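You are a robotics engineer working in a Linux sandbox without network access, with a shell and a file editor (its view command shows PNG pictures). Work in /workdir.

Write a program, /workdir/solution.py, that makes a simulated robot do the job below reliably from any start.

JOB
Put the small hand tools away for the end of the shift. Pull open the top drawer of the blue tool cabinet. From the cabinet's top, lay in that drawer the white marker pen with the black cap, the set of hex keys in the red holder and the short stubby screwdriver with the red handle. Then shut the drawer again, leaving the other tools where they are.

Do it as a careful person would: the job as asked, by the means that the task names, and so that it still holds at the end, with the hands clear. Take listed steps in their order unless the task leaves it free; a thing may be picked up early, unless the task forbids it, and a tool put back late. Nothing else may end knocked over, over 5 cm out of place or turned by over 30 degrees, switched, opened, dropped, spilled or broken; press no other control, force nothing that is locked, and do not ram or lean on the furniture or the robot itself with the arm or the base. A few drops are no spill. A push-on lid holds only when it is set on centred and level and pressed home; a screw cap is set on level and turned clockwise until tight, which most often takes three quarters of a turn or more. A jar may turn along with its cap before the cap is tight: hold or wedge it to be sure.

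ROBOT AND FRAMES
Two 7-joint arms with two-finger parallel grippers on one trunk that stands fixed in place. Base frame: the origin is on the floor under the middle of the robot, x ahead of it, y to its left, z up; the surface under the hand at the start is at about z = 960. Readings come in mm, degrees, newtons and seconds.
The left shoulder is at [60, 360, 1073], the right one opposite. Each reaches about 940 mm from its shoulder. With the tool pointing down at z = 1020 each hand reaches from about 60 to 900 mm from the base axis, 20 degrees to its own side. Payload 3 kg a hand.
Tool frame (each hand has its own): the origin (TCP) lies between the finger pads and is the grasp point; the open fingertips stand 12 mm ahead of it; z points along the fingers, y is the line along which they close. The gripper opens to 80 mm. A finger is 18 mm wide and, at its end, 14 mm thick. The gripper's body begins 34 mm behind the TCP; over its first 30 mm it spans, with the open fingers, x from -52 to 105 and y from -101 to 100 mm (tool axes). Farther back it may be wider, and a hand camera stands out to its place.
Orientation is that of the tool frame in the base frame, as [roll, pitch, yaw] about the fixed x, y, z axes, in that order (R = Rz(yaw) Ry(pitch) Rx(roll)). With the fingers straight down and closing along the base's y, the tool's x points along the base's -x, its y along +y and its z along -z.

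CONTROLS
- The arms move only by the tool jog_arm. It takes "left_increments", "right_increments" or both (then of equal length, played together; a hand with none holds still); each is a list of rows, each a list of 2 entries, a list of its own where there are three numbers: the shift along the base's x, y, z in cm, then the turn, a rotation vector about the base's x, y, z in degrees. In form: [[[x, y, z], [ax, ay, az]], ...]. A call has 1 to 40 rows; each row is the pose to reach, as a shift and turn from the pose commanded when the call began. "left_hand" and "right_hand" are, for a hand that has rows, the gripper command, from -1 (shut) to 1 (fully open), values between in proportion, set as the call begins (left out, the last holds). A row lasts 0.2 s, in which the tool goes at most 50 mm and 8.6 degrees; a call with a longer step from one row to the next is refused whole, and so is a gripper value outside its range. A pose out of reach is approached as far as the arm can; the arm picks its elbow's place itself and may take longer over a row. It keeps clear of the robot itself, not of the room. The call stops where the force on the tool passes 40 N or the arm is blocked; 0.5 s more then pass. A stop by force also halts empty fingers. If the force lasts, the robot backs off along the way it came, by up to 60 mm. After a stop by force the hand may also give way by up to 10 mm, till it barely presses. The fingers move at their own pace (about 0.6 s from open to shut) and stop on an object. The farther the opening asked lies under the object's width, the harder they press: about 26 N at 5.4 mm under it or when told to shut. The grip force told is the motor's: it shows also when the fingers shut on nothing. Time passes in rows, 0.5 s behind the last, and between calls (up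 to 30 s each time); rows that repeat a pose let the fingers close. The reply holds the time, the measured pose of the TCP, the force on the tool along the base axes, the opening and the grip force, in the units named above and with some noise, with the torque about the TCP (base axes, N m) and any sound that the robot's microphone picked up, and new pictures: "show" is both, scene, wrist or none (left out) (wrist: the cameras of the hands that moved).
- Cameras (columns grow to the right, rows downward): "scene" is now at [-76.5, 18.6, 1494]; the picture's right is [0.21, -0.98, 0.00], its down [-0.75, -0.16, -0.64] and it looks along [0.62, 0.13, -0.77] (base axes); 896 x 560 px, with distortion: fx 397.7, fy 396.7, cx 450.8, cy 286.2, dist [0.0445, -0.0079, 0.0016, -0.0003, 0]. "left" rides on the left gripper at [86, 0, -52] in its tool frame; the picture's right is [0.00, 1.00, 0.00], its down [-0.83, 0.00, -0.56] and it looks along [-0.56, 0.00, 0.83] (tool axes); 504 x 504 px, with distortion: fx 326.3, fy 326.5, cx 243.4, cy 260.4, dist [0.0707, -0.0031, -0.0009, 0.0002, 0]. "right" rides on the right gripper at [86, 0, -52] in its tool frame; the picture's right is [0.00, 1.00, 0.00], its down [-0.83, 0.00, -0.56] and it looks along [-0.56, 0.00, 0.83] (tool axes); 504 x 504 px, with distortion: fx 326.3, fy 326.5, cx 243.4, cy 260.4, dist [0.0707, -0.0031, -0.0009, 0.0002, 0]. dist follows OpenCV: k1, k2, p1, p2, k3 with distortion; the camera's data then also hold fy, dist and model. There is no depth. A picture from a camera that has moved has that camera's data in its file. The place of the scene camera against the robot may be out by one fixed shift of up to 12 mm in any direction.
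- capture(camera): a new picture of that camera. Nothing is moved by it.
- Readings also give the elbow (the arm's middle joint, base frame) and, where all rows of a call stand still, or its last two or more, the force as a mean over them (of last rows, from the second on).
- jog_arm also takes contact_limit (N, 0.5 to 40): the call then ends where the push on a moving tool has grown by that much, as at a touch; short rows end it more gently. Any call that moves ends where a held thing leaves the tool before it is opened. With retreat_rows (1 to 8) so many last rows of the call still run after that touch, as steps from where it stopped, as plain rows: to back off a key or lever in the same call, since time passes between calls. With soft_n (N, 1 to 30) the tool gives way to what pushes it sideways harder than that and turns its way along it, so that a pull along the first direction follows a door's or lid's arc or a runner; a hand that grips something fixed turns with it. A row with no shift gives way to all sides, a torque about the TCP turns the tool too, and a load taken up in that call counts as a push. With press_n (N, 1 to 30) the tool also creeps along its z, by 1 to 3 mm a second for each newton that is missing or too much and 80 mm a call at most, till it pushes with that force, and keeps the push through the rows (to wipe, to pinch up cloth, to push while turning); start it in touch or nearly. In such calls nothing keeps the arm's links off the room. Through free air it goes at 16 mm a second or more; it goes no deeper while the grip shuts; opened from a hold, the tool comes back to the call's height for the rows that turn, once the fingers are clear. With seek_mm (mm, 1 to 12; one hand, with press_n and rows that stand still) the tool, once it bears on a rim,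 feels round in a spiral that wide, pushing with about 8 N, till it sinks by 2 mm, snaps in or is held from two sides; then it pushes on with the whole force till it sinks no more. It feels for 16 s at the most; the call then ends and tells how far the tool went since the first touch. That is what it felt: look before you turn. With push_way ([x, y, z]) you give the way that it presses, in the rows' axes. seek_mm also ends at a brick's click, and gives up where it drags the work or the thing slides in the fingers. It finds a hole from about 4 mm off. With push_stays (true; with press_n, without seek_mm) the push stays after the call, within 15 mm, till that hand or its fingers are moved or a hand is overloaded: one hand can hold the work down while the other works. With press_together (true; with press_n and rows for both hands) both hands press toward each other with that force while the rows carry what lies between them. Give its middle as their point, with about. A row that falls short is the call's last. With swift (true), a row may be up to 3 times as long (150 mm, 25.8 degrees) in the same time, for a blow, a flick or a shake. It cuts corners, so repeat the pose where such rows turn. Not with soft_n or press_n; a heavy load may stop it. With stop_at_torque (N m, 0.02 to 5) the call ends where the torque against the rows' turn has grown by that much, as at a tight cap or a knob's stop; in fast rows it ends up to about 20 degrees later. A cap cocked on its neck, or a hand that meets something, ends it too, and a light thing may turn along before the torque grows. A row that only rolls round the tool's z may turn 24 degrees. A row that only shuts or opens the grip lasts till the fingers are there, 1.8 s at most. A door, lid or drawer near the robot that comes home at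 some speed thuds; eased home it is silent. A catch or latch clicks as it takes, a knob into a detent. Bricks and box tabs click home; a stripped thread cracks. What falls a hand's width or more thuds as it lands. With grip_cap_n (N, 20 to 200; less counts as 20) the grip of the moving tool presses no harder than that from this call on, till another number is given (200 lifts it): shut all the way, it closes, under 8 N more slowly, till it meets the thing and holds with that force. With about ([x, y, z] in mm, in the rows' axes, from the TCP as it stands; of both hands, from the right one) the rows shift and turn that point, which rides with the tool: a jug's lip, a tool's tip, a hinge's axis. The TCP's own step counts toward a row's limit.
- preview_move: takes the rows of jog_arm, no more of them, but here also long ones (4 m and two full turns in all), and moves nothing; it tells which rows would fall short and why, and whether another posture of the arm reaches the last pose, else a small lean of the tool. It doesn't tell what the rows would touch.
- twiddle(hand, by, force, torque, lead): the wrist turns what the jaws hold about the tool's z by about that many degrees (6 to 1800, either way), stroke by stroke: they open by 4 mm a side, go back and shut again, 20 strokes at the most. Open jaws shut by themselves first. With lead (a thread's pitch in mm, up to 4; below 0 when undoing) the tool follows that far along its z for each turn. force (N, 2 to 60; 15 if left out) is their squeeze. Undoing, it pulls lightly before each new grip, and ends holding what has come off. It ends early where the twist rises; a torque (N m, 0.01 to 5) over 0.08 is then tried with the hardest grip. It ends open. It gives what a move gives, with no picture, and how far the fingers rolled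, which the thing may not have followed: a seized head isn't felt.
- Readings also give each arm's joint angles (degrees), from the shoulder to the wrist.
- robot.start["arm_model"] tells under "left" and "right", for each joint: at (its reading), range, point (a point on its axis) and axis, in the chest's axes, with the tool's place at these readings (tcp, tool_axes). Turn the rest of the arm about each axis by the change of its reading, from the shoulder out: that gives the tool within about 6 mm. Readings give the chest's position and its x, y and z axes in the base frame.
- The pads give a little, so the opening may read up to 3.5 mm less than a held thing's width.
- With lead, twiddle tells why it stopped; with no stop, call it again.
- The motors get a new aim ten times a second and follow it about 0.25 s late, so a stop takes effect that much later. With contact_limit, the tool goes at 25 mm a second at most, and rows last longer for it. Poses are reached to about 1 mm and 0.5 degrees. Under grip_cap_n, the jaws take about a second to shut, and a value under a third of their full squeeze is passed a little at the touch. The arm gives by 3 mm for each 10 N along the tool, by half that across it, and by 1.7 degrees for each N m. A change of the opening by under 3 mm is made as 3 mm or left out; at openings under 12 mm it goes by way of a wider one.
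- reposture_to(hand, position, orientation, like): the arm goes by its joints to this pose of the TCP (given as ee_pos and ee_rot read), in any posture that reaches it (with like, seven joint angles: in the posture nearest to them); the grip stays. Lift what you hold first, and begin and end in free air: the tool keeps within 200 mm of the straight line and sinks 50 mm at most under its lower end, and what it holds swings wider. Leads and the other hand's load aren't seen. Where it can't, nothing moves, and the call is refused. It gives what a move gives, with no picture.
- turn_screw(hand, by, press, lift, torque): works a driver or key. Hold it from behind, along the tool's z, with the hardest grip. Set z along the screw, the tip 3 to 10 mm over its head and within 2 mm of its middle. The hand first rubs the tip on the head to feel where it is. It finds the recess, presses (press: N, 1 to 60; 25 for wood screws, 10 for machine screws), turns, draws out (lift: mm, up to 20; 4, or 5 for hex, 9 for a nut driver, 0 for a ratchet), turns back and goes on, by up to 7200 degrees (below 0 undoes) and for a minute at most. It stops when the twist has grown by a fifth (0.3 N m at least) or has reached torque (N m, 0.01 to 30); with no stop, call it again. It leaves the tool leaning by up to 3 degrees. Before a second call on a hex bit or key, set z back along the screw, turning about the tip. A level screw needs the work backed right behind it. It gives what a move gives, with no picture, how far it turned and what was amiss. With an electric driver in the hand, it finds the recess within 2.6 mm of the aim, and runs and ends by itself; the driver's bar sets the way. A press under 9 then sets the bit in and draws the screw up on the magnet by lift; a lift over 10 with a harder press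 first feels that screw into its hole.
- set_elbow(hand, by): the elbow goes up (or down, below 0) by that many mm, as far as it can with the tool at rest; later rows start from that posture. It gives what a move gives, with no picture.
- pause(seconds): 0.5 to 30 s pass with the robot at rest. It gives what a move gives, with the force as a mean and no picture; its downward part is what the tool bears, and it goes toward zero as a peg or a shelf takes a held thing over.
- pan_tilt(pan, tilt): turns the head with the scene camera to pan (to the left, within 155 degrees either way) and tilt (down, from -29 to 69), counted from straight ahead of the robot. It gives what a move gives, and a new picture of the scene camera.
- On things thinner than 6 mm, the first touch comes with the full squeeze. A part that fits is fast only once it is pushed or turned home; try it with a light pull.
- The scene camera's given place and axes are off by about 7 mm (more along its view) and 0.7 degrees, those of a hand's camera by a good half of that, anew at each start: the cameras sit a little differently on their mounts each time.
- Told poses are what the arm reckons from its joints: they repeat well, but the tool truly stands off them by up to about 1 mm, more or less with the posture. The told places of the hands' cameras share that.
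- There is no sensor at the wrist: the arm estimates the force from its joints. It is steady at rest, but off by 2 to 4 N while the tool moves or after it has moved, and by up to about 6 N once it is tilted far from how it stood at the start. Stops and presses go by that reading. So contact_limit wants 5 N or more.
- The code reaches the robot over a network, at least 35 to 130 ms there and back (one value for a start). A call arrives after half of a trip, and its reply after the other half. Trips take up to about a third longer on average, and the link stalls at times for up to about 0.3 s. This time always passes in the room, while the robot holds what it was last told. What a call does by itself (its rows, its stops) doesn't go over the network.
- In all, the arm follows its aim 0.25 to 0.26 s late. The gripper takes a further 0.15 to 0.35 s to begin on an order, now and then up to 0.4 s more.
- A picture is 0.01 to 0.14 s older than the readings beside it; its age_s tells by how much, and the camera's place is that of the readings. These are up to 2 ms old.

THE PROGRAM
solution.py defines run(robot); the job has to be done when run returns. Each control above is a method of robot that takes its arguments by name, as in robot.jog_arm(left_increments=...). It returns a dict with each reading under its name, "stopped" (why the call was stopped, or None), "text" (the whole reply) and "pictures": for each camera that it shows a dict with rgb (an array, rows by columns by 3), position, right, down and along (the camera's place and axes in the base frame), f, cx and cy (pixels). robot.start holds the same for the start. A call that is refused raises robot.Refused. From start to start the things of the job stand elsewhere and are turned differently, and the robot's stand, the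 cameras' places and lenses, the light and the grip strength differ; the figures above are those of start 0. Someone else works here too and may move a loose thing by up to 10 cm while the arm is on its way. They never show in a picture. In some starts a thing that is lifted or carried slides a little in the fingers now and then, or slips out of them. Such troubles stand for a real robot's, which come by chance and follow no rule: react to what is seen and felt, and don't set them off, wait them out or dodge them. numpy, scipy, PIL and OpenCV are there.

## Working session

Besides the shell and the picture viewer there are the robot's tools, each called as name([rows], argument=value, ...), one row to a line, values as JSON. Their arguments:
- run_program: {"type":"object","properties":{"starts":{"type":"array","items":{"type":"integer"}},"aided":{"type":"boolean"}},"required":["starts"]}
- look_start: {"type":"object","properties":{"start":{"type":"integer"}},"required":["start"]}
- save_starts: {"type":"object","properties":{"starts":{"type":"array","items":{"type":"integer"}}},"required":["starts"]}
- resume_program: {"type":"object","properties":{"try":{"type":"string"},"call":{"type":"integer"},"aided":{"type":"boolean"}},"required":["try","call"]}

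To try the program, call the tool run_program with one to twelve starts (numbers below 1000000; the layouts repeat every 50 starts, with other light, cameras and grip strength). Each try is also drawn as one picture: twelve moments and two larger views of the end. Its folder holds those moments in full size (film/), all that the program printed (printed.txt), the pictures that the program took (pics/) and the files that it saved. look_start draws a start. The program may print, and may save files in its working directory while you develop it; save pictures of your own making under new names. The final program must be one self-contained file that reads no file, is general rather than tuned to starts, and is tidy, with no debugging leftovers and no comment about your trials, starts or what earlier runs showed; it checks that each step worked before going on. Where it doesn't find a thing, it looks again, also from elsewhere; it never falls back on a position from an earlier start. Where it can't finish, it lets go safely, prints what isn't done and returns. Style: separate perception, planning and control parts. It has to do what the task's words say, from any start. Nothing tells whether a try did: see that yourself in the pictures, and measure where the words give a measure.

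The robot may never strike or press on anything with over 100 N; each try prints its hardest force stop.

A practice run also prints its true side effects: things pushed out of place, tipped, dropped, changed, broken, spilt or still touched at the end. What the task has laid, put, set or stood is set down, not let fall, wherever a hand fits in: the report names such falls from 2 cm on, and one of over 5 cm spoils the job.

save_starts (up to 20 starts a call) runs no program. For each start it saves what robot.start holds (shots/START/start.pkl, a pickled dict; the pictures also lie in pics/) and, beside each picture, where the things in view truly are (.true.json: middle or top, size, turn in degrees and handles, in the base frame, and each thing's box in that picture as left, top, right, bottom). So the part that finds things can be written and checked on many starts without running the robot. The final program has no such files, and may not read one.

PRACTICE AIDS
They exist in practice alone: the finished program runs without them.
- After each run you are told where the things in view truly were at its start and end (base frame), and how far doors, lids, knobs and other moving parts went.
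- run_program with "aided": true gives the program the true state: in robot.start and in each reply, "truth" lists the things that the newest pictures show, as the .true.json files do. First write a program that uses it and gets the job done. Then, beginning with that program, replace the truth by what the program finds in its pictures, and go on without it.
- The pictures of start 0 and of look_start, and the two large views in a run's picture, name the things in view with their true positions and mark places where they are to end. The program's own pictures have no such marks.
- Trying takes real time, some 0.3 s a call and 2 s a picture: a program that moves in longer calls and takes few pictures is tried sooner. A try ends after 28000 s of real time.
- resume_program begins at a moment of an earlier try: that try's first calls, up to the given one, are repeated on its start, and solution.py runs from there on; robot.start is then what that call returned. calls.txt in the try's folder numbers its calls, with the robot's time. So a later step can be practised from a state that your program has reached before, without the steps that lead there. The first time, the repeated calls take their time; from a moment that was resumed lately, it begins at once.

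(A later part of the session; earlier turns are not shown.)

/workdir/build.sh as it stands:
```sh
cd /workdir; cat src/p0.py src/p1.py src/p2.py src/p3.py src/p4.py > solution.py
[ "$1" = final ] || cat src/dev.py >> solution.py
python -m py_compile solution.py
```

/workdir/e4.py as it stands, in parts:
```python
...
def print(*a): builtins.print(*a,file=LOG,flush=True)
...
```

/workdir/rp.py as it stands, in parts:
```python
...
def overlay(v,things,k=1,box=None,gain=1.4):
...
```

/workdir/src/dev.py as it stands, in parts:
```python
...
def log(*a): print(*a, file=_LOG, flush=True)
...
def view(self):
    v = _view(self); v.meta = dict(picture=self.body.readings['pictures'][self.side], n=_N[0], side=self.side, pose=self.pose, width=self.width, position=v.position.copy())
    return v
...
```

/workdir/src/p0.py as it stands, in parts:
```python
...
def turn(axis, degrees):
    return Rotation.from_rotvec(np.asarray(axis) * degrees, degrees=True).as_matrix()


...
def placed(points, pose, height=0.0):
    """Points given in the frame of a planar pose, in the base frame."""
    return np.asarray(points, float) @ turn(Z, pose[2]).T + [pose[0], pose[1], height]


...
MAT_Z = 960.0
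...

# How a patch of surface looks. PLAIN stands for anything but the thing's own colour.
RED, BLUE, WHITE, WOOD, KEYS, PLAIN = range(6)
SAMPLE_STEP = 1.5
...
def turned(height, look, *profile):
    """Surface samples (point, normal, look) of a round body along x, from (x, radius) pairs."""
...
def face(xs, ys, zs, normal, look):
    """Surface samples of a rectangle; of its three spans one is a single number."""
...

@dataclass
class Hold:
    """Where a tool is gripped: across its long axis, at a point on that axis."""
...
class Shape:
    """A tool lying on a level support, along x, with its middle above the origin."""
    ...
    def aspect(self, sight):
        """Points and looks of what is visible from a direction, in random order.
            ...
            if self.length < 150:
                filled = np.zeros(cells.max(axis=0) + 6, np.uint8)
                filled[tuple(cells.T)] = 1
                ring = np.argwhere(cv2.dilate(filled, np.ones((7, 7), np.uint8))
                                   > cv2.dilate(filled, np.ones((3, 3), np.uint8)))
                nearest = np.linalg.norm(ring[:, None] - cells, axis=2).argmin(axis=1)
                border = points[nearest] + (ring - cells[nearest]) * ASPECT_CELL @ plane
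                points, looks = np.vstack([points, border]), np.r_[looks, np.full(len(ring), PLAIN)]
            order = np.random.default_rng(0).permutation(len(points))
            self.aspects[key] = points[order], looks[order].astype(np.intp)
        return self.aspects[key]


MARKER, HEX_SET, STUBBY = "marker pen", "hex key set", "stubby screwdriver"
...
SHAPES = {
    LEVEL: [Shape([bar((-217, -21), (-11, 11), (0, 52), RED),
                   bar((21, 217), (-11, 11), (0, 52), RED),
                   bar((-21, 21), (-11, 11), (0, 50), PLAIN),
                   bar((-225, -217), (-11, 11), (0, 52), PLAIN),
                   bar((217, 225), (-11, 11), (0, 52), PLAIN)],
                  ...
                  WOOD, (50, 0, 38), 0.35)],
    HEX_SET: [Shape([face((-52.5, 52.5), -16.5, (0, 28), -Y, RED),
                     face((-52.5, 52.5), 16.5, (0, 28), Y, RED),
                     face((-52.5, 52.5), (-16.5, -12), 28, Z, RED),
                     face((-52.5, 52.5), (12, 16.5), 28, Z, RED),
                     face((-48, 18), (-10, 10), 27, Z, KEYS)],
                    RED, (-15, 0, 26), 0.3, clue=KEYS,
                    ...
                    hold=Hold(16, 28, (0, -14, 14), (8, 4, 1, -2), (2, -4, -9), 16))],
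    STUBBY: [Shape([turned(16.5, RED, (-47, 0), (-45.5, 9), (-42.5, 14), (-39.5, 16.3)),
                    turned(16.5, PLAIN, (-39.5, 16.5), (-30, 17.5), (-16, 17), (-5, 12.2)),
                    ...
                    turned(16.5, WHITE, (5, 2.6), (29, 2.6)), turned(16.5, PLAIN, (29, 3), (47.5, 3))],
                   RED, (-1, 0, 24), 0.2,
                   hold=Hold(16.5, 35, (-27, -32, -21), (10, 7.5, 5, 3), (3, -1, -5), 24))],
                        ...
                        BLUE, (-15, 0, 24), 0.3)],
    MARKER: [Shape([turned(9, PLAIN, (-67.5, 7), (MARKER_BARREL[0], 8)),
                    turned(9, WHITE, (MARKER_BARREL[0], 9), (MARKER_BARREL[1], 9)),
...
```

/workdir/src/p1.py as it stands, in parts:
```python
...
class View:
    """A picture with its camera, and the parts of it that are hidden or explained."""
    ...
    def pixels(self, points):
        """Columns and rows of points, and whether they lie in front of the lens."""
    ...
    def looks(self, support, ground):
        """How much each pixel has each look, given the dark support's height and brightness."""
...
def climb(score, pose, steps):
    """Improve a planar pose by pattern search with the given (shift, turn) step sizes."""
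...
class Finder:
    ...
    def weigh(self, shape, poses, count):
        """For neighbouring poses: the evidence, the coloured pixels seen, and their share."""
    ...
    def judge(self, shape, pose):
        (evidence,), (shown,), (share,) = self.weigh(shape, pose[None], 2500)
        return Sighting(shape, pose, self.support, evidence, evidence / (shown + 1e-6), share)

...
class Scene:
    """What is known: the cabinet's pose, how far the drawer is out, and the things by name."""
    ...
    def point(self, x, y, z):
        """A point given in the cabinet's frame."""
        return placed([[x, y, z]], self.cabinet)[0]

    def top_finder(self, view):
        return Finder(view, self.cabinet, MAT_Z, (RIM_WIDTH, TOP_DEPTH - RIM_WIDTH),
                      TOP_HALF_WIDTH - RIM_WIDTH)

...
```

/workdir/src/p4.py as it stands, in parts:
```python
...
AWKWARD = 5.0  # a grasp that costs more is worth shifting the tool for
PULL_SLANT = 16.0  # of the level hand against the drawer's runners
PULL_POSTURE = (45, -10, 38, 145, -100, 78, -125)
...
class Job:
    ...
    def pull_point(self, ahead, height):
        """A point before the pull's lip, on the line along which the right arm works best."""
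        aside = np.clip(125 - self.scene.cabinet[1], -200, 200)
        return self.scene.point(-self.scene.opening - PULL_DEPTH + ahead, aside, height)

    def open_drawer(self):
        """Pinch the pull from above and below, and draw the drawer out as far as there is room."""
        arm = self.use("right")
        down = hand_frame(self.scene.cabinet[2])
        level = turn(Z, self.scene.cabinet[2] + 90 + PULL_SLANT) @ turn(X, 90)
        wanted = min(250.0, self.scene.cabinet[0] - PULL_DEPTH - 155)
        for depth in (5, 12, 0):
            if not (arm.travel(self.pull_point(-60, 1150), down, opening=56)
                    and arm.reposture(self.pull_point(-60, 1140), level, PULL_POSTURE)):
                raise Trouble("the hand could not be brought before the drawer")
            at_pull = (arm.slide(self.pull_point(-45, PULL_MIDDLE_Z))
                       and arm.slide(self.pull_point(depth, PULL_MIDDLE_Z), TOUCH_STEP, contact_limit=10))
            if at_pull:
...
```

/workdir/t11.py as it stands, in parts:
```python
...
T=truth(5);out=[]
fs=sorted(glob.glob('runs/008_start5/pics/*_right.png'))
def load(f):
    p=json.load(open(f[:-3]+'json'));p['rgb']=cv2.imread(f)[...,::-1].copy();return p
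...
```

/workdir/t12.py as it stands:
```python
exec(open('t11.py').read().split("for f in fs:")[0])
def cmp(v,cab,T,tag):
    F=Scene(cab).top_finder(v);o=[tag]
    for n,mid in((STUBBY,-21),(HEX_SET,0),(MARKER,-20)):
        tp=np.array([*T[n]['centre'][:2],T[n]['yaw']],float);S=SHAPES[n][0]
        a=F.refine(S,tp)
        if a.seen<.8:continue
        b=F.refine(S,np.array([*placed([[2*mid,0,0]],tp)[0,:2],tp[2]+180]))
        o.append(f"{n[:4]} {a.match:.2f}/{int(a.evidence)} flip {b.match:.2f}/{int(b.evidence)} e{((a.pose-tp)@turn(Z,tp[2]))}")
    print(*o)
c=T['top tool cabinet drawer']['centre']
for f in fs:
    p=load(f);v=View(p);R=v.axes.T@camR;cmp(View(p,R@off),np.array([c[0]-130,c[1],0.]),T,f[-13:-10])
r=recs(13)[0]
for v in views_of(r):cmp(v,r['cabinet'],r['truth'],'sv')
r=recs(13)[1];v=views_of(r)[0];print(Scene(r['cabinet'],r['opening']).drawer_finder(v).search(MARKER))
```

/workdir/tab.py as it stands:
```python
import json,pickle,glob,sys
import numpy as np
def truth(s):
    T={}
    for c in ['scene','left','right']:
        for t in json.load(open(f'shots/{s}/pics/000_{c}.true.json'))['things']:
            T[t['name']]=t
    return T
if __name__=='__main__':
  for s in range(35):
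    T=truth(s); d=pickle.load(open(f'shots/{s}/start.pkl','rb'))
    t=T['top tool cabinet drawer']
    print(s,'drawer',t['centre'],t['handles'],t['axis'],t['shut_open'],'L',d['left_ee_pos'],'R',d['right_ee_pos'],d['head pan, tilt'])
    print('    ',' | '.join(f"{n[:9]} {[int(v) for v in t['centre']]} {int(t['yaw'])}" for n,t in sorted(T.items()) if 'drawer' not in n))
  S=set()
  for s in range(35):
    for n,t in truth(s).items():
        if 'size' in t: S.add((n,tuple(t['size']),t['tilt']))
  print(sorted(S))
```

```bash
cd /workdir; cat > t13.py <<'E'
exec(open('t11.py').read().split("for f in fs:")[0])
c=T['top tool cabinet drawer']['centre'];cab=np.array([c[0]-130,c[1],0.])
Fs=[]
for f in fs[1:]:
    p=load(f);v=View(p);R=v.axes.T@camR;Fs.append(Scene(cab).top_finder(View(p,R@off)))
def tot(S,n,Fs):
    tp=np.array([*T[n]['centre'][:2],T[n]['yaw']],float);use=[F for F in Fs if F.judge(SHAPES[n][0],tp).seen>.8]
    sc=lambda P:sum((lambda w:w[0]/(w[1]+1e-6))(F.weigh(S,P,2500)) for F in use)/len(use)
    p=climb(sc,tp,((1,1),(.5,.5)));return sc(p[None])[0],((p-tp)@turn(Z,tp[2]))
def hexs(w,h,t,k0,k1,kh,kw,z0):
    return Shape([face((-52.5,52.5),-w,(z0,h),-Y,RED),face((-52.5,52.5),w,(z0,h),Y,RED),face((-52.5,52.5),(-w,-w+t),h,Z,RED),face((-52.5,52.5),(w-t,w),h,Z,RED),face((k0,k1),(-kw,kw),kh,Z,KEYS)],RED,(-15,0,26),.3)
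P=np.array([16.5,28,4.5,-48,18,27,10,0.])
best=tot(hexs(*P),HEX_SET,Fs)
for it in range(2):
    for i,st in enumerate((1,1,1,2,3,1.5,1,1.5)):
        for sg in(1,-1):
            while True:
                Q=P.copy();Q[i]+=sg*st;r=tot(hexs(*Q),HEX_SET,Fs)
                if r[0]>best[0]+.002:P,best=Q,r
                else:break
print(P,best)
S0=SHAPES[STUBBY][0]
for tilt in(0,3,5,7,9):
    o=[]
    for dz in(-2,-1,0,1):
        s=S0.samples.copy();R=turn(Y,tilt);s[:,:3]=(s[:,:3]-[-27,0,16.5])@R.T+[-27,0,16.5+dz];s[:,3:6]=s[:,3:6]@R.T
        r=tot(Shape([s],RED,(-1,0,24),.2),STUBBY,Fs[1:]);o.append(f'{r[0]:.2f}{r[1]}')
    print(tilt,*o)
print(T[STUBBY],T[HEX_SET])
out=[]
for F in Fs:
    tp=np.array([*T[HEX_SET]['centre'][:2],T[HEX_SET]['yaw']],float);t=F.judge(SHAPES[HEX_SET][0],tp)
    if t.seen>.8:
        im=overlay(F.view,[]);pts,lk=t.shape.aspect(turn(Z,-tp[2])@(F.view.position-placed([t.shape.anchor],tp,MAT_Z)[0]))
        u,w,_=F.view.pixels(placed(pts[lk==RED],tp,MAT_Z))
        for x,y in zip(u,w):cv2.circle(im,(int(x+.5),int(y+.5)),0,(0,255,255),-1)
        x,y=int(np.clip(u.mean()-150,0,204)),int(np.clip(w.mean()-150,0,204));out.append(cv2.resize(im[y:y+300,x:x+300],(400,400)))
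cv2.imwrite('v/b.png',np.vstack([np.hstack(out[:3]),np.hstack(out[3:6])]))
E
python t13.py | cut -c1-400
```

```text
[ 16.5  24.    2.5 -40.    9.   24.    9.   -1.5] (np.float64(0.9331335837427333), array([ 0., -0.,  0.]))
0 0.51[ 0.5  0.  -0.5] 0.43[ 1. -0. -1.] 0.39[ 1.  -0.  -0.5] 0.31[ 1.  -0.  -0.5]
3 0.58[ 0.  0. -1.] 0.57[ 0.5  0.  -0.5] 0.48[ 1. -0. -1.] 0.43[ 1.  -0.  -0.5]
5 0.60[ 0.5 -0.  -1. ] 0.59[ 0.5 -0.  -1. ] 0.55[ 0.5  0.  -1. ] 0.46[ 1. -0. -1.]
7 0.59[-0.  -0.5  0.5] 0.60[ 0.5 -0.  -0.5] 0.57[ 0.5  0.  -0.5] 0.53[ 1. -0. -1.]
9 0.59[ 0.  0. -1.] 0.60[ 0.5 -0.  -0.5] 0.59[ 0.5  0.  -0.5] 0.56[ 1. -0. -1.]
{'name': 'stubby screwdriver', 'centre': [652.0, -211.0, 976.0], 'size': [95.0, 36.0, 33.0], 'yaw': -98.0, 'tilt': 0, 'foot_top_z': [960.0, 993.0], 'handles': [[656.0, -185.0, 976.0]], 'box': [272, 231, 357, 266]} {'name': 'hex key set', 'centre': [732.0, -178.0, 974.0], 'size': [105.0, 36.0, 28.0], 'yaw': 77.0, 'tilt': 0, 'foot_top_z': [960.0, 988.0], 'box': [288, 274, 381, 322]}Traceback (most recent call last):
  File "/workdir/t13.py", line 38, in <module>
    cv2.imwrite('v/b.png',np.vstack([np.hstack(out[:3]),np.hstack(out[3:6])]))
                          ~~~~~~~~~^^^^^^^^^^^^^^^^^^^^^^^^^^^^^^^^^^^^^^^^^^
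    return _nx.concatenate(arrs, 0, dtype=dtype, casting=casting)
           ~~~~~~~~~~~~~~~^^^^^^^^^^^^^^^^^^^^^^^^^^^^^^^^^^^^^^^
ValueError: all the input array dimensions except for the concatenation axis must match exactly, but along dimension 1, the array at index 0 has size 1200 and the array at index 1 has size 800
```

View /workdir/v/b.png

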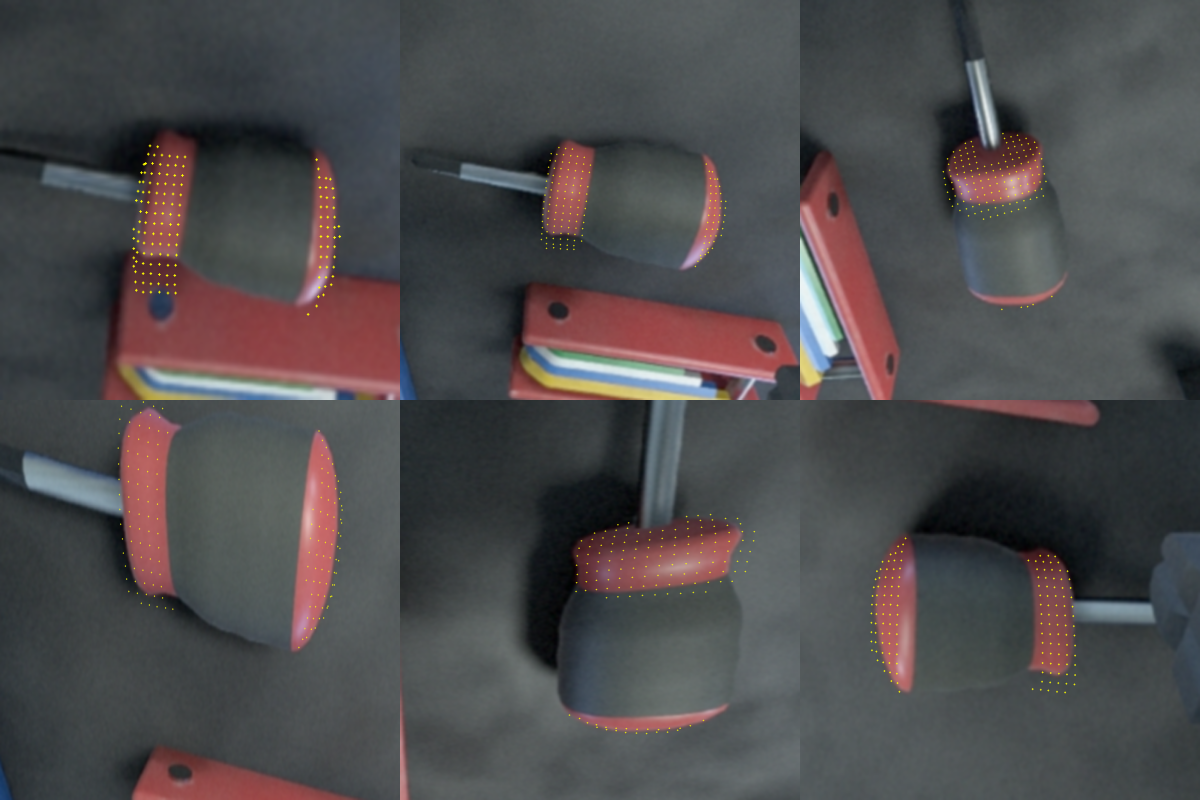

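```bash
cd /workdir; python - <<'E'
s=open('src/p0.py').read()
s=s.replace('''# How a patch of surface looks. PLAIN stands for anything but the thing's own colour.
RED, BLUE, WHITE, WOOD, KEYS, PLAIN = range(6)''','''# How a patch of surface looks. PLAIN stands for anything but the thing's own colour, and
# GLOSSY for black plastic that may or may not shine.
RED, BLUE, WHITE, WOOD, KEYS, PLAIN, GLOSSY = range(7)''')
s=s.replace('''            order = np.random.default_rng(0).permutation(len(points))
''','''            order = np.random.default_rng(0).permutation(np.nonzero(looks != GLOSSY)[0])
''')
s=s.replace("turned(9, PLAIN,","turned(9, GLOSSY,")
s=s.replace('''(-16.5, -12), 28, Z, RED)''','''(-16.5, -13), 27, Z, RED)''').replace("(12, 16.5), 28, Z, RED)","(13, 16.5), 27, Z, RED)").replace("16.5, (0, 28), ","16.5, (0, 27), ").replace("face((-48, 18), (-10, 10), 27, Z, KEYS)","face((-45, 15), (-10, 10), 26, Z, KEYS)")
a=s.index("    STUBBY: [Shape(");b=s.index("                   RED, (-1, 0, 24)")
s=s[:a]+'''    STUBBY: [Shape([nose_down(part, 5, (-27, 0, 16.5)) for part in (
                    turned(16.5, RED, (-47, 0), (-45.5, 9), (-42.5, 14), (-39.5, 16.3)),
                    turned(16.5, PLAIN, (-39.5, 16.5), (-30, 17.5), (-16, 17), (-5, 12.2)),
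                    turned(16.5, RED, (-5, 12.2), (3, 13.3), (4.6, 11), (5, 3)),
                    turned(16.5, WHITE, (5, 2.6), (29, 2.6)),
                    turned(16.5, PLAIN, (29, 3), (47.5, 3)))],
'''+s[b:].replace("RED, (-1, 0, 24)","RED, (-1, 0, 21)")
s=s.replace('''@dataclass
class Hold:''','''def nose_down(samples, degrees, pivot):
    """Surface samples tipped forwards about a point."""
    rotation = turn(Y, degrees).T
    return np.c_[(samples[:, :3] - pivot) @ rotation + pivot, samples[:, 3:6] @ rotation, samples[:, 6]]


@dataclass
class Hold:''')
open('src/p0.py','w').write(s)
E
python t12.py | cut -c1-250 | tail -6; sh build.sh
```

```text
018 stub 0.65/3227 flip 0.21/1029 e[ 0.6 -0.  -0.8] hex  0.93/17749 flip 0.79/13837 e[0.  1.2 0. ]
020 stub 0.57/1903 flip 0.31/1146 e[ 0.  -0.6  0.1] hex  0.91/12494 flip 0.69/6929 e[-0.6  0.6  0. ]
022 stub 0.57/1337 flip 0.09/199 e[ 1.2 -0.1 -0.1] hex  0.92/10159 flip 0.74/8273 e[ 1.2 -1.2  0. ]
sv stub 0.59/142 flip -0.13/-23 e[-3.1 -5.5  2.4] hex  0.76/473 flip 0.65/388 e[-5.  -3.7  0. ]
sv stub 0.68/416 flip 0.40/285 e[ 2.4  1.3 -0.9] hex  0.79/1369 flip 0.63/1165 e[ 5.  -1.2  0.7] mark 0.74/737 flip 0.81/733 e[-3.7  1.1  0. ]
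None
```

run_program(starts=[0], aided=true)

```text
start 0: the program ran to its end; ended at 49 s after 17 calls; force stops 0; side effects: none; picture: runs/014_start0/film.png
truly, at the start (base frame, mm): top tool cabinet drawer middle [571.0, 0.0, 872.0], slid to 0.0 (shut 0.0, open 375.0); marker pen middle [495.0, -148.0, 969.0], turned 73.0 degrees; hex key set middle [769.0, -87.0, 974.0], turned -72.0 degrees; stubby screwdriver middle [635.0, -200.0, 976.0], turned -95.0 degrees; wire brush middle [488.0, 76.0, 980.0], turned -83.0 degrees; spirit level middle [646.0, 99.0, 986.0], turned -83.0 degrees; hex key middle [509.0, 298.0, 962.0], turned 7.0 degrees; flat screwdriver middle [755.0, 143.0, 975.0], turned -95.0 degrees; second tool cabinet drawer middle [571.0, 0.0, 779.0], slid to 0.0 (shut 0.0, open 375.0)
truly, at the end (base frame, mm): top tool cabinet drawer middle [323.0, 0.0, 872.0], slid to 247.7 (shut 0.0, open 375.0); marker pen middle [495.0, -148.0, 969.0], turned 73.0 degrees; top tool cabinet drawer inside top [413.0, 0.0, 852.0], turned -90.0 degrees; hex key set middle [769.0, -87.0, 974.0], turned -72.0 degrees; stubby screwdriver middle [635.0, -200.0, 976.0], turned -95.0 degrees; wire brush middle [488.0, 76.0, 980.0], turned -83.0 degrees; hex key middle [509.0, 298.0, 962.0], turned 7.0 degrees
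truly, parts that move: top tool cabinet drawer slides from 0 (shut) to 375 (open) mm: 0 at the start, 0 to 247.7 on the way, 247.7 at the end; second tool cabinet drawer slides from 0 (shut) to 375 (open) mm: 0 at the start, 0 to 0 on the way, 0 at the end; third tool cabinet drawer slides from 0 (shut) to 375 (open) mm: 0 at the start, 0 to 0 on the way, 0 at the end; fourth tool cabinet drawer slides from 0 (shut) to 375 (open) mm: 0 at the start, 0 to 0 on the way, 0 at the end
Not done: the hand could not be taken away from the pull.
```

```bash
cd /workdir; L=$(ls -d runs/* | tail -1)/log.txt; grep SEE0 $L; cut -c1-230 $L | sed 1,23d | sed 's/ q\[[^]]*\]//' | head -60
```

```text
SEE0 survey top spir e[-3, 2, 180] m0.93 s1.0 | wire e[1, 4, -180] m0.40 s0.8 | hex  e[-1, -3, -179] m0.68 s1.0 | stub e[1, -3, -1] m0.67 s1.0 | flat e[-3, 2, -1] m0.72 s1.0 | mark e[-1, -3, -2] m0.74 s1.0 6.5s cab [438.3, -1.2, -0.1]
```

```bash
cd /workdir; L=$(ls -d runs/* | tail -1)/log.txt; tail -11 $L | cut -c1-330
```

```text
  #7 t23.5 r n16 [343.3, 125.0, 1149.8] [180, 0, 180] F[-1, 0, -1] w56.0 q[29, 0, 31, 107, 0, 73, 60]   
  #8 t28.8 r n0 [343.1, 125.2, 1139.9] [90, 0, 106] F[-2, -1, -3] w56.0 q[46, -8, 27, 139, -110, 64, -133]   
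  #9 t31.1 r n9 [358.1, 125.4, 916.8] [90, 0, 106] F[-1, -1, -4] w56.0 q[51, 26, 24, 136, -124, 87, -112]   
  #10 t34.6 r n14 [409.1, 124.8, 916.2] [90, 0, 106] F[-2, -2, -4] w56.0 q[48, 27, 21, 133, -130, 83, -112] cl10  
  #11 t36.3 r n4 [409.0, 124.8, 916.2] [90, 0, 106] F[-2, -2, -4] w23.9 q[48, 27, 21, 133, -130, 83, -112]   
  #12 t37.7 r n4 [409.0, 124.8, 916.2] [90, 0, 106] F[-2, -2, -4] w23.9 q[48, 27, 21, 133, -130, 83, -112]   
  #13 t39.8 r n8 [390.2, 124.7, 916.1] [90, 0, 106] F[3, 0, -4] w23.9 q[49, 26, 22, 134, -128, 85, -112]   
  #14 t44.0 r n18 [161.0, 124.8, 916.2] [90, 0, 106] F[3, -3, -3] w23.9 q[66, 29, 37, 137, -102, 104, -112]   
  #15 t45.8 r n4 [160.0, 125.6, 916.1] [90, 0, 106] F[-1, -1, -3] w56.0 q[66, 29, 37, 137, -102, 104, -112]   
  #16 t47.5 r n6 [133.8, 125.6, 916.4] [90, 0, 106] F[-2, 0, -3] w56.0 q[68, 30, 38, 136, -99, 106, -112]   
  #17 t49.2 r n9 [133.5, 125.4, 1065.5] [90, 0, 106] F[-1, -1, -4] w56.0 q[62, 2, 44, 140, -90, 92, -128]   right hand out of reach, approached as far as the arm can: row 6 (row 6: the arm would meet the other arm; short by 37.0 mm and 0.0 degrees)
```

```bash
cd /workdir; sed -i 's/np.clip(125 - self.scene.cabinet\[1\]/np.clip(140 - self.scene.cabinet[1]/; s/^PULL_SLANT = 16.0/PULL_SLANT = 10.0/; s/^PULL_POSTURE = .*/PULL_POSTURE = (45, -8, 30, 139, -112, 64, 48)/; s/level = turn(Z, self.scene.cabinet\[2\] + 90 + PULL_SLANT) @ turn(X, 90)/level = turn(Z, self.scene.cabinet[2] + PULL_SLANT - 90) @ turn(X, -90)/' src/p4.py; sh build.sh; cat > lg.sh <<'E'
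# usage: lg.sh RUN [from-pattern] : compact log
L=$(ls -d /workdir/runs/$(printf %03d $1)_*)/log.txt
sed -n "/${2:-.}/,\$p" $L | sed 's/ q\[[^]]*\]//; s/ t[0-9.]* / /; s/, /,/g; s/  */ /g' | grep -v capture | cut -c1-${3:-200}
E
```

```text
(no output)
```

run_program(starts=[0], aided=true)

```text
start 0: the program ran to its end; ended at 181 s after 78 calls; force stops 0; side effects: none; picture: runs/015_start0/film.png
truly, at the start (base frame, mm): top tool cabinet drawer middle [571.0, 0.0, 872.0], slid to 0.0 (shut 0.0, open 375.0); marker pen middle [495.0, -148.0, 969.0], turned 73.0 degrees; hex key set middle [769.0, -87.0, 974.0], turned -72.0 degrees; stubby screwdriver middle [635.0, -200.0, 976.0], turned -95.0 degrees; wire brush middle [488.0, 76.0, 980.0], turned -83.0 degrees; spirit level middle [646.0, 99.0, 986.0], turned -83.0 degrees; hex key middle [509.0, 298.0, 962.0], turned 7.0 degrees; flat screwdriver middle [755.0, 143.0, 975.0], turned -95.0 degrees; second tool cabinet drawer middle [571.0, 0.0, 779.0], slid to 0.0 (shut 0.0, open 375.0)
truly, at the end (base frame, mm): top tool cabinet drawer middle [326.0, 0.0, 872.0], slid to 245.7 (shut 0.0, open 375.0); marker pen middle [313.0, -3.0, 861.0], turned 0.0 degrees; top tool cabinet drawer inside top [415.0, 0.0, 852.0], turned -90.0 degrees; hex key set middle [295.0, 68.0, 866.0], turned 0.0 degrees; stubby screwdriver middle [335.0, -85.0, 869.0], turned 179.0 degrees; wire brush middle [488.0, 76.0, 980.0], turned -83.0 degrees; hex key middle [509.0, 298.0, 962.0], turned 7.0 degrees
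truly, parts that move: top tool cabinet drawer slides from 0 (shut) to 375 (open) mm: 0 at the start, 0 to 245.7 on the way, 245.7 at the end; second tool cabinet drawer slides from 0 (shut) to 375 (open) mm: 0 at the start, 0 to 0 on the way, 0 at the end; third tool cabinet drawer slides from 0 (shut) to 375 (open) mm: 0 at the start, 0 to 0 on the way, 0 at the end; fourth tool cabinet drawer slides from 0 (shut) to 375 (open) mm: 0 at the start, 0 to 0 on the way, 0 at the end
Not done: the hand could not be brought before the open drawer.
```

```bash
cd /workdir; sh lg.sh 15 '#17 ' | head -70
```

```text
 #17 r n9 [134.8,139.8,1140.3] [-90,0,-80] F[-2,0,-4] w56.0 
 #18 r n0 [237.4,140.2,1150.5] [180,0,180] F[0,-2,0] w56.0 
 #19 r n7 [237.0,-2.2,1169.4] [180,0,180] F[-1,-1,-1] w79.9 
SEE1 update drawer 242 0.0s cab [438.0,-2.0,0.0]
PUT_AWAY marker pen
PLAN right c1.1 p14 r0 k0 gap10 at[492.7,-152.6,975.9] pushNone
 #21 r n15 [492.4,-152.7,1046.0] [-180,-14,-108] F[-2,0,0] w79.9 
SEE2 update top mark e[-3,0,1] m0.66 s1.0 0.3s cab [440.0,-2.0,0.0]
PLAN right c1.1 p14 r0 k0 gap10 at[491.6,-150.4,975.9] pushNone
 #23 r n5 [491.6,-150.0,1046.0] [-180,-14,-106] F[-1,0,0] w79.9 
 #24 r n4 [491.6,-150.0,1046.0] [-180,-14,-106] F[-1,0,0] w38.6 
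 #25 r n18 [492.1,-150.8,976.4] [-180,-14,-106] F[0,0,0] w38.6 cl8 
 #26 r n4 [492.1,-150.8,976.4] [-180,-14,-106] F[0,0,0] w16.0 
 #27 r n4 [492.1,-150.8,976.4] [-180,-14,-106] F[0,0,0] w16.0 
 #28 r n7 [491.7,-150.5,983.7] [-180,-14,-106] F[0,0,0] w16.0 
 #29 r n6 [491.4,-150.1,1049.2] [-180,-14,-106] F[-1,0,0] w16.0 
LAY_DOWN marker pen
 #30 r n16 [470.8,-2.2,1048.5] [180,-14,-180] F[0,-2,0] w16.0 
 #31 r n10 [309.9,-2.5,1048.4] [180,-14,-180] F[2,0,0] w16.0 
 #32 r n14 [309.7,-1.9,928.8] [180,-14,-180] F[-1,-1,0] w16.0 
 #33 r n13 [309.9,-2.0,880.2] [180,-14,-180] F[0,-1,0] w16.0 cl8 
 #34 r n12 [310.0,-1.9,868.4] [180,-14,-180] F[0,0,2] w16.0 cl6 STOP stopped in row 9 (right hand): the force on the tool changed by as much as was asked; the commanded pose now lies on the row's line
 #35 r n4 [310.0,-1.9,868.4] [180,-14,-180] F[0,0,1] w33.9 
 #36 r n7 [310.1,-2.1,908.4] [180,-14,-180] F[-1,-2,1] w33.9 
 #37 r n7 [309.7,-2.0,1046.4] [180,-14,-180] F[0,-2,1] w33.9 
 #38 r n7 [242.7,-2.4,1169.9] [180,0,180] F[0,-1,0] w79.9 
SEE3 update drawer 244 mark e[-3,0,0] m0.77 s1.0 0.0s cab [440.0,-2.0,0.0]
SEEK marker pen
PUT_AWAY hex key set
PLAN right c2.5 p21 r0 k0 gap14 at[770.0,-95.6,979.8] pushNone
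 #40 r n17 [770.5,-96.4,1046.0] [-180,-21,108] F[0,-3,0] w79.9 
SEE4 update top spir e[-3,2,180] m0.93 s0.2 | hex e[-2,3,-180] m0.73 s1.0 0.2s cab [439.0,0.0,0.0]
PLAN right c2.9 p21 r0 k0 gap14 at[771.8,-98.8,979.8] pushNone
 #42 r n5 [771.6,-99.0,1046.0] [-180,-21,108] F[0,-2,0] w79.9 
 #43 r n4 [771.5,-98.7,1046.0] [-180,-21,108] F[0,-3,0] w61.0 
 #44 r n17 [771.4,-98.7,979.8] [-180,-21,108] F[0,-1,1] w61.0 cl8 
 #45 r n4 [771.4,-98.8,980.0] [180,-21,108] F[0,-1,1] w35.8 
 #46 r n4 [771.4,-98.8,980.0] [180,-21,108] F[0,-1,1] w35.8 
 #47 r n7 [771.7,-98.8,987.5] [-180,-21,108] F[1,-2,-2] w35.8 
 #48 r n6 [771.8,-99.2,1051.6] [-180,-21,108] F[1,-3,-3] w35.8 
LAY_DOWN hex key set
 #49 r n18 [468.8,67.6,1051.9] [-180,-21,180] F[1,-2,-2] w35.8 
 #50 r n10 [306.7,68.2,1052.1] [-180,-21,180] F[0,-1,-1] w35.8 
 #51 r n14 [306.7,67.9,931.4] [-180,-21,180] F[1,-1,-1] w35.8 
 #52 r n13 [306.3,68.0,883.7] [-180,-21,180] F[1,-1,-1] w35.8 cl8 
 #53 r n12 [307.0,68.2,871.8] [-180,-21,180] F[0,-1,-1] w35.8 cl6 STOP stopped in row 9 (right hand): the force on the tool changed by as much as was asked; the commanded pose now lies on the row's li
 #54 r n4 [307.0,68.2,871.8] [-180,-21,180] F[0,-1,0] w48.9 
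 #55 r n7 [307.2,67.6,911.8] [-180,-21,180] F[0,-1,0] w48.9 
 #56 r n7 [307.4,68.1,1047.4] [-180,-21,180] F[-1,-1,1] w48.9 
 #57 r n7 [239.6,-0.5,1169.9] [180,0,180] F[-1,-1,0] w79.9 
SEE5 update drawer 243 hex e[-4,-1,180] m0.63 s1.0 | mark e[-4,1,-1] m0.78 s1.0 0.0s cab [439.0,0.0,0.0]
SEEK hex key set
PUT_AWAY stubby screwdriver
PLAN right c1.9 p0 r0 k0 gap14 at[638.2,-175.7,977.5] pushNone
 #59 r n15 [638.0,-176.0,1043.9] [-180,0,-96] F[-1,0,0] w79.9 
SEE6 update top spir e[-3,2,180] m0.93 s0.3 | stub e[1,0,0] m0.57 s1.0 0.0s cab [439.0,0.0,0.0]
PLAN right c1.9 p0 r0 k0 gap14 at[638.1,-173.3,977.5] pushNone
 #61 r n5 [637.7,-174.2,1044.1] [180,0,-95] F[0,-1,0] w79.9 
 #62 r n4 [637.8,-174.3,1044.2] [-180,0,-95] F[0,0,0] w62.9 
 #63 r n17 [638.0,-174.0,977.9] [180,0,-95] F[-1,-2,-1] w62.9 cl8 
 #64 r n4 [638.0,-173.9,977.8] [180,0,-95] F[0,-2,0] w34.9 
 #65 r n4 [638.0,-173.9,977.8] [180,0,-95] F[0,-2,0] w34.9 
 #66 r n7 [638.0,-174.0,985.3] [-180,0,-95] F[-1,-1,-1] w34.9 
 #67 r n6 [637.6,-173.8,1050.8] [180,0,-95] F[-1,-1,-2] w34.9 
LAY_DOWN stubby screwdriver
 #68 r n15 [523.9,-84.8,1050.9] [180,0,-180] F[0,-1,-1] w34.9 
 #69 r n10 [362.1,-85.5,1051.0] [180,0,-180] F[0,-2,-1] w34.9 
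 #70 r n14 [362.5,-85.2,929.6] [180,0,180] F[0,-1,-1] w34.9 
 #71 r n13 [362.0,-85.2,881.6] [180,0,180] F[-1,-2,-1] w34.9 cl8 
 #72 r n12 [362.6,-85.3,869.5] [180,0,180] F[-1,-1,1] w34.9 cl6 STOP stopped in row 10 (right hand): the force on the tool changed by as much as was asked; the commanded pose now lies on the row's lin
```

```bash
cd /workdir; ls; wc -l src/*.py; tail -30 runs/015_start0/log.txt | cut -c1-400
```

```text
__pycache__
build.sh
camu.py
e1.py
e2.py
e3.py
e4.py
kin.py
lg.sh
lib_motion.py
mont.py
pics
rp.py
runs
shots
solution.py
src
start0
t1.py
t10.py
t11.py
t12.py
t13.py
t2.py
t3.py
t4.py
t5.py
t6.py
t7.py
t8.py
t9.py
tab.py
td.py
tg.py
tp.py
tv.py
v
zoom.py
   75 src/dev.py
  259 src/p0.py
  404 src/p1.py
  295 src/p2.py
  127 src/p3.py
  283 src/p4.py
 1443 total
SEE5 update drawer 243 hex  e[-4, -1, 180] m0.63 s1.0 | mark e[-4, 1, -1] m0.78 s1.0 0.0s cab [439.0, 0.0, 0.0]
SEEK hex key set
PUT_AWAY stubby screwdriver
PLAN right c1.9 p0 r0 k0 gap14 at[638.2, -175.7, 977.5] pushNone
  #59 t140.7 r n15 [638.0, -176.0, 1043.9] [-180, 0, -96] F[-1, 0, 0] w79.9 q[37, 12, -21, 108, 5, 61, -70]   
  #60 capture right
SEE6 update top spir e[-3, 2, 180] m0.93 s0.3 | stub e[1, 0, 0] m0.57 s1.0 0.0s cab [439.0, 0.0, 0.0]
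PLAN right c1.9 p0 r0 k0 gap14 at[638.1, -173.3, 977.5] pushNone
  #61 t142.5 r n5 [637.7, -174.2, 1044.1] [180, 0, -95] F[0, -1, 0] w79.9 q[37, 12, -20, 108, 5, 61, -71]   
  #62 t144.2 r n4 [637.8, -174.3, 1044.2] [-180, 0, -95] F[0, 0, 0] w62.9 q[37, 12, -20, 108, 5, 61, -71]   
  #63 t148.2 r n17 [638.0, -174.0, 977.9] [180, 0, -95] F[-1, -2, -1] w62.9 q[39, 17, -23, 112, 8, 53, -73] cl8  
  #64 t150.1 r n4 [638.0, -173.9, 977.8] [180, 0, -95] F[0, -2, 0] w34.9 q[39, 17, -23, 112, 8, 53, -73]   
  #65 t151.5 r n4 [638.0, -173.9, 977.8] [180, 0, -95] F[0, -2, 0] w34.9 q[39, 17, -23, 112, 8, 53, -73]   
  #66 t153.4 r n7 [638.0, -174.0, 985.3] [-180, 0, -95] F[-1, -1, -1] w34.9 q[39, 16, -23, 112, 8, 54, -73]   
  #67 t155.2 r n6 [637.6, -173.8, 1050.8] [180, 0, -95] F[-1, -1, -2] w34.9 q[39, 12, -23, 107, 5, 62, -71]   
LAY_DOWN stubby screwdriver
  #68 t159.2 r n15 [523.9, -84.8, 1050.9] [180, 0, -180] F[0, -1, -1] w34.9 q[49, 0, -18, 122, 0, 58, 30]   
  #69 t161.7 r n10 [362.1, -85.5, 1051.0] [180, 0, -180] F[0, -2, -1] w34.9 q[55, -24, -12, 146, -6, 57, 47]   
  #70 t165.1 r n14 [362.5, -85.2, 929.6] [180, 0, 180] F[0, -1, -1] w34.9 q[54, -10, -13, 154, -4, 36, 45]   
  #71 t168.2 r n13 [362.0, -85.2, 881.6] [180, 0, 180] F[-1, -2, -1] w34.9 q[55, -2, -12, 155, -1, 27, 43] cl8  
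  #72 t170.8 r n12 [362.6, -85.3, 869.5] [180, 0, 180] F[-1, -1, 1] w34.9 q[54, 0, -12, 155, 0, 25, 42] cl6 STOP stopped in row 10 (right hand): the force on the tool changed by as much as was asked; the commanded pose now lies on the row's line, as far along as the tool got 
  #73 t172.3 r n4 [362.6, -85.3, 869.5] [180, 0, 180] F[-1, -1, 1] w50.8 q[54, 0, -12, 155, 0, 25, 42]   
  #74 t174.3 r n7 [361.8, -85.7, 909.3] [180, 0, 180] F[0, 0, -1] w50.8 q[54, -7, -12, 154, -2, 32, 44]   
  #75 t176.2 r n7 [361.7, -85.5, 1045.0] [180, 0, 180] F[-1, -2, 0] w50.8 q[52, -23, -9, 146, -4, 56, 46]   
  #76 t178.4 r n8 [240.0, -0.2, 1170.3] [180, 0, -180] F[-2, -1, 0] w79.8 q[59, -29, 4, 133, 2, 76, 62]   
  #77 capture right
SEE7 update drawer 243 hex  e[-5, 0, 180] m0.64 s1.0 | stub e[-2, 0, 1] m0.62 s1.0 | mark e[-3, 1, 0] m0.78 s1.0 0.0s cab [439.0, 0.0, 0.0]
SEEK stubby screwdriver
SHUT_DRAWER
  #78 t180.6 r n9 [141.5, 119.7, 1065.1] [-180, 26, -180] F[-1, -1, -1] w0.0 q[59, -11, 28, 133, -24, 58, 99]   right hand out of reach, approached as far as the arm can: row 7 (row 7: the arm would meet the other arm; short by 21.0 mm and 3.0 degrees)
```

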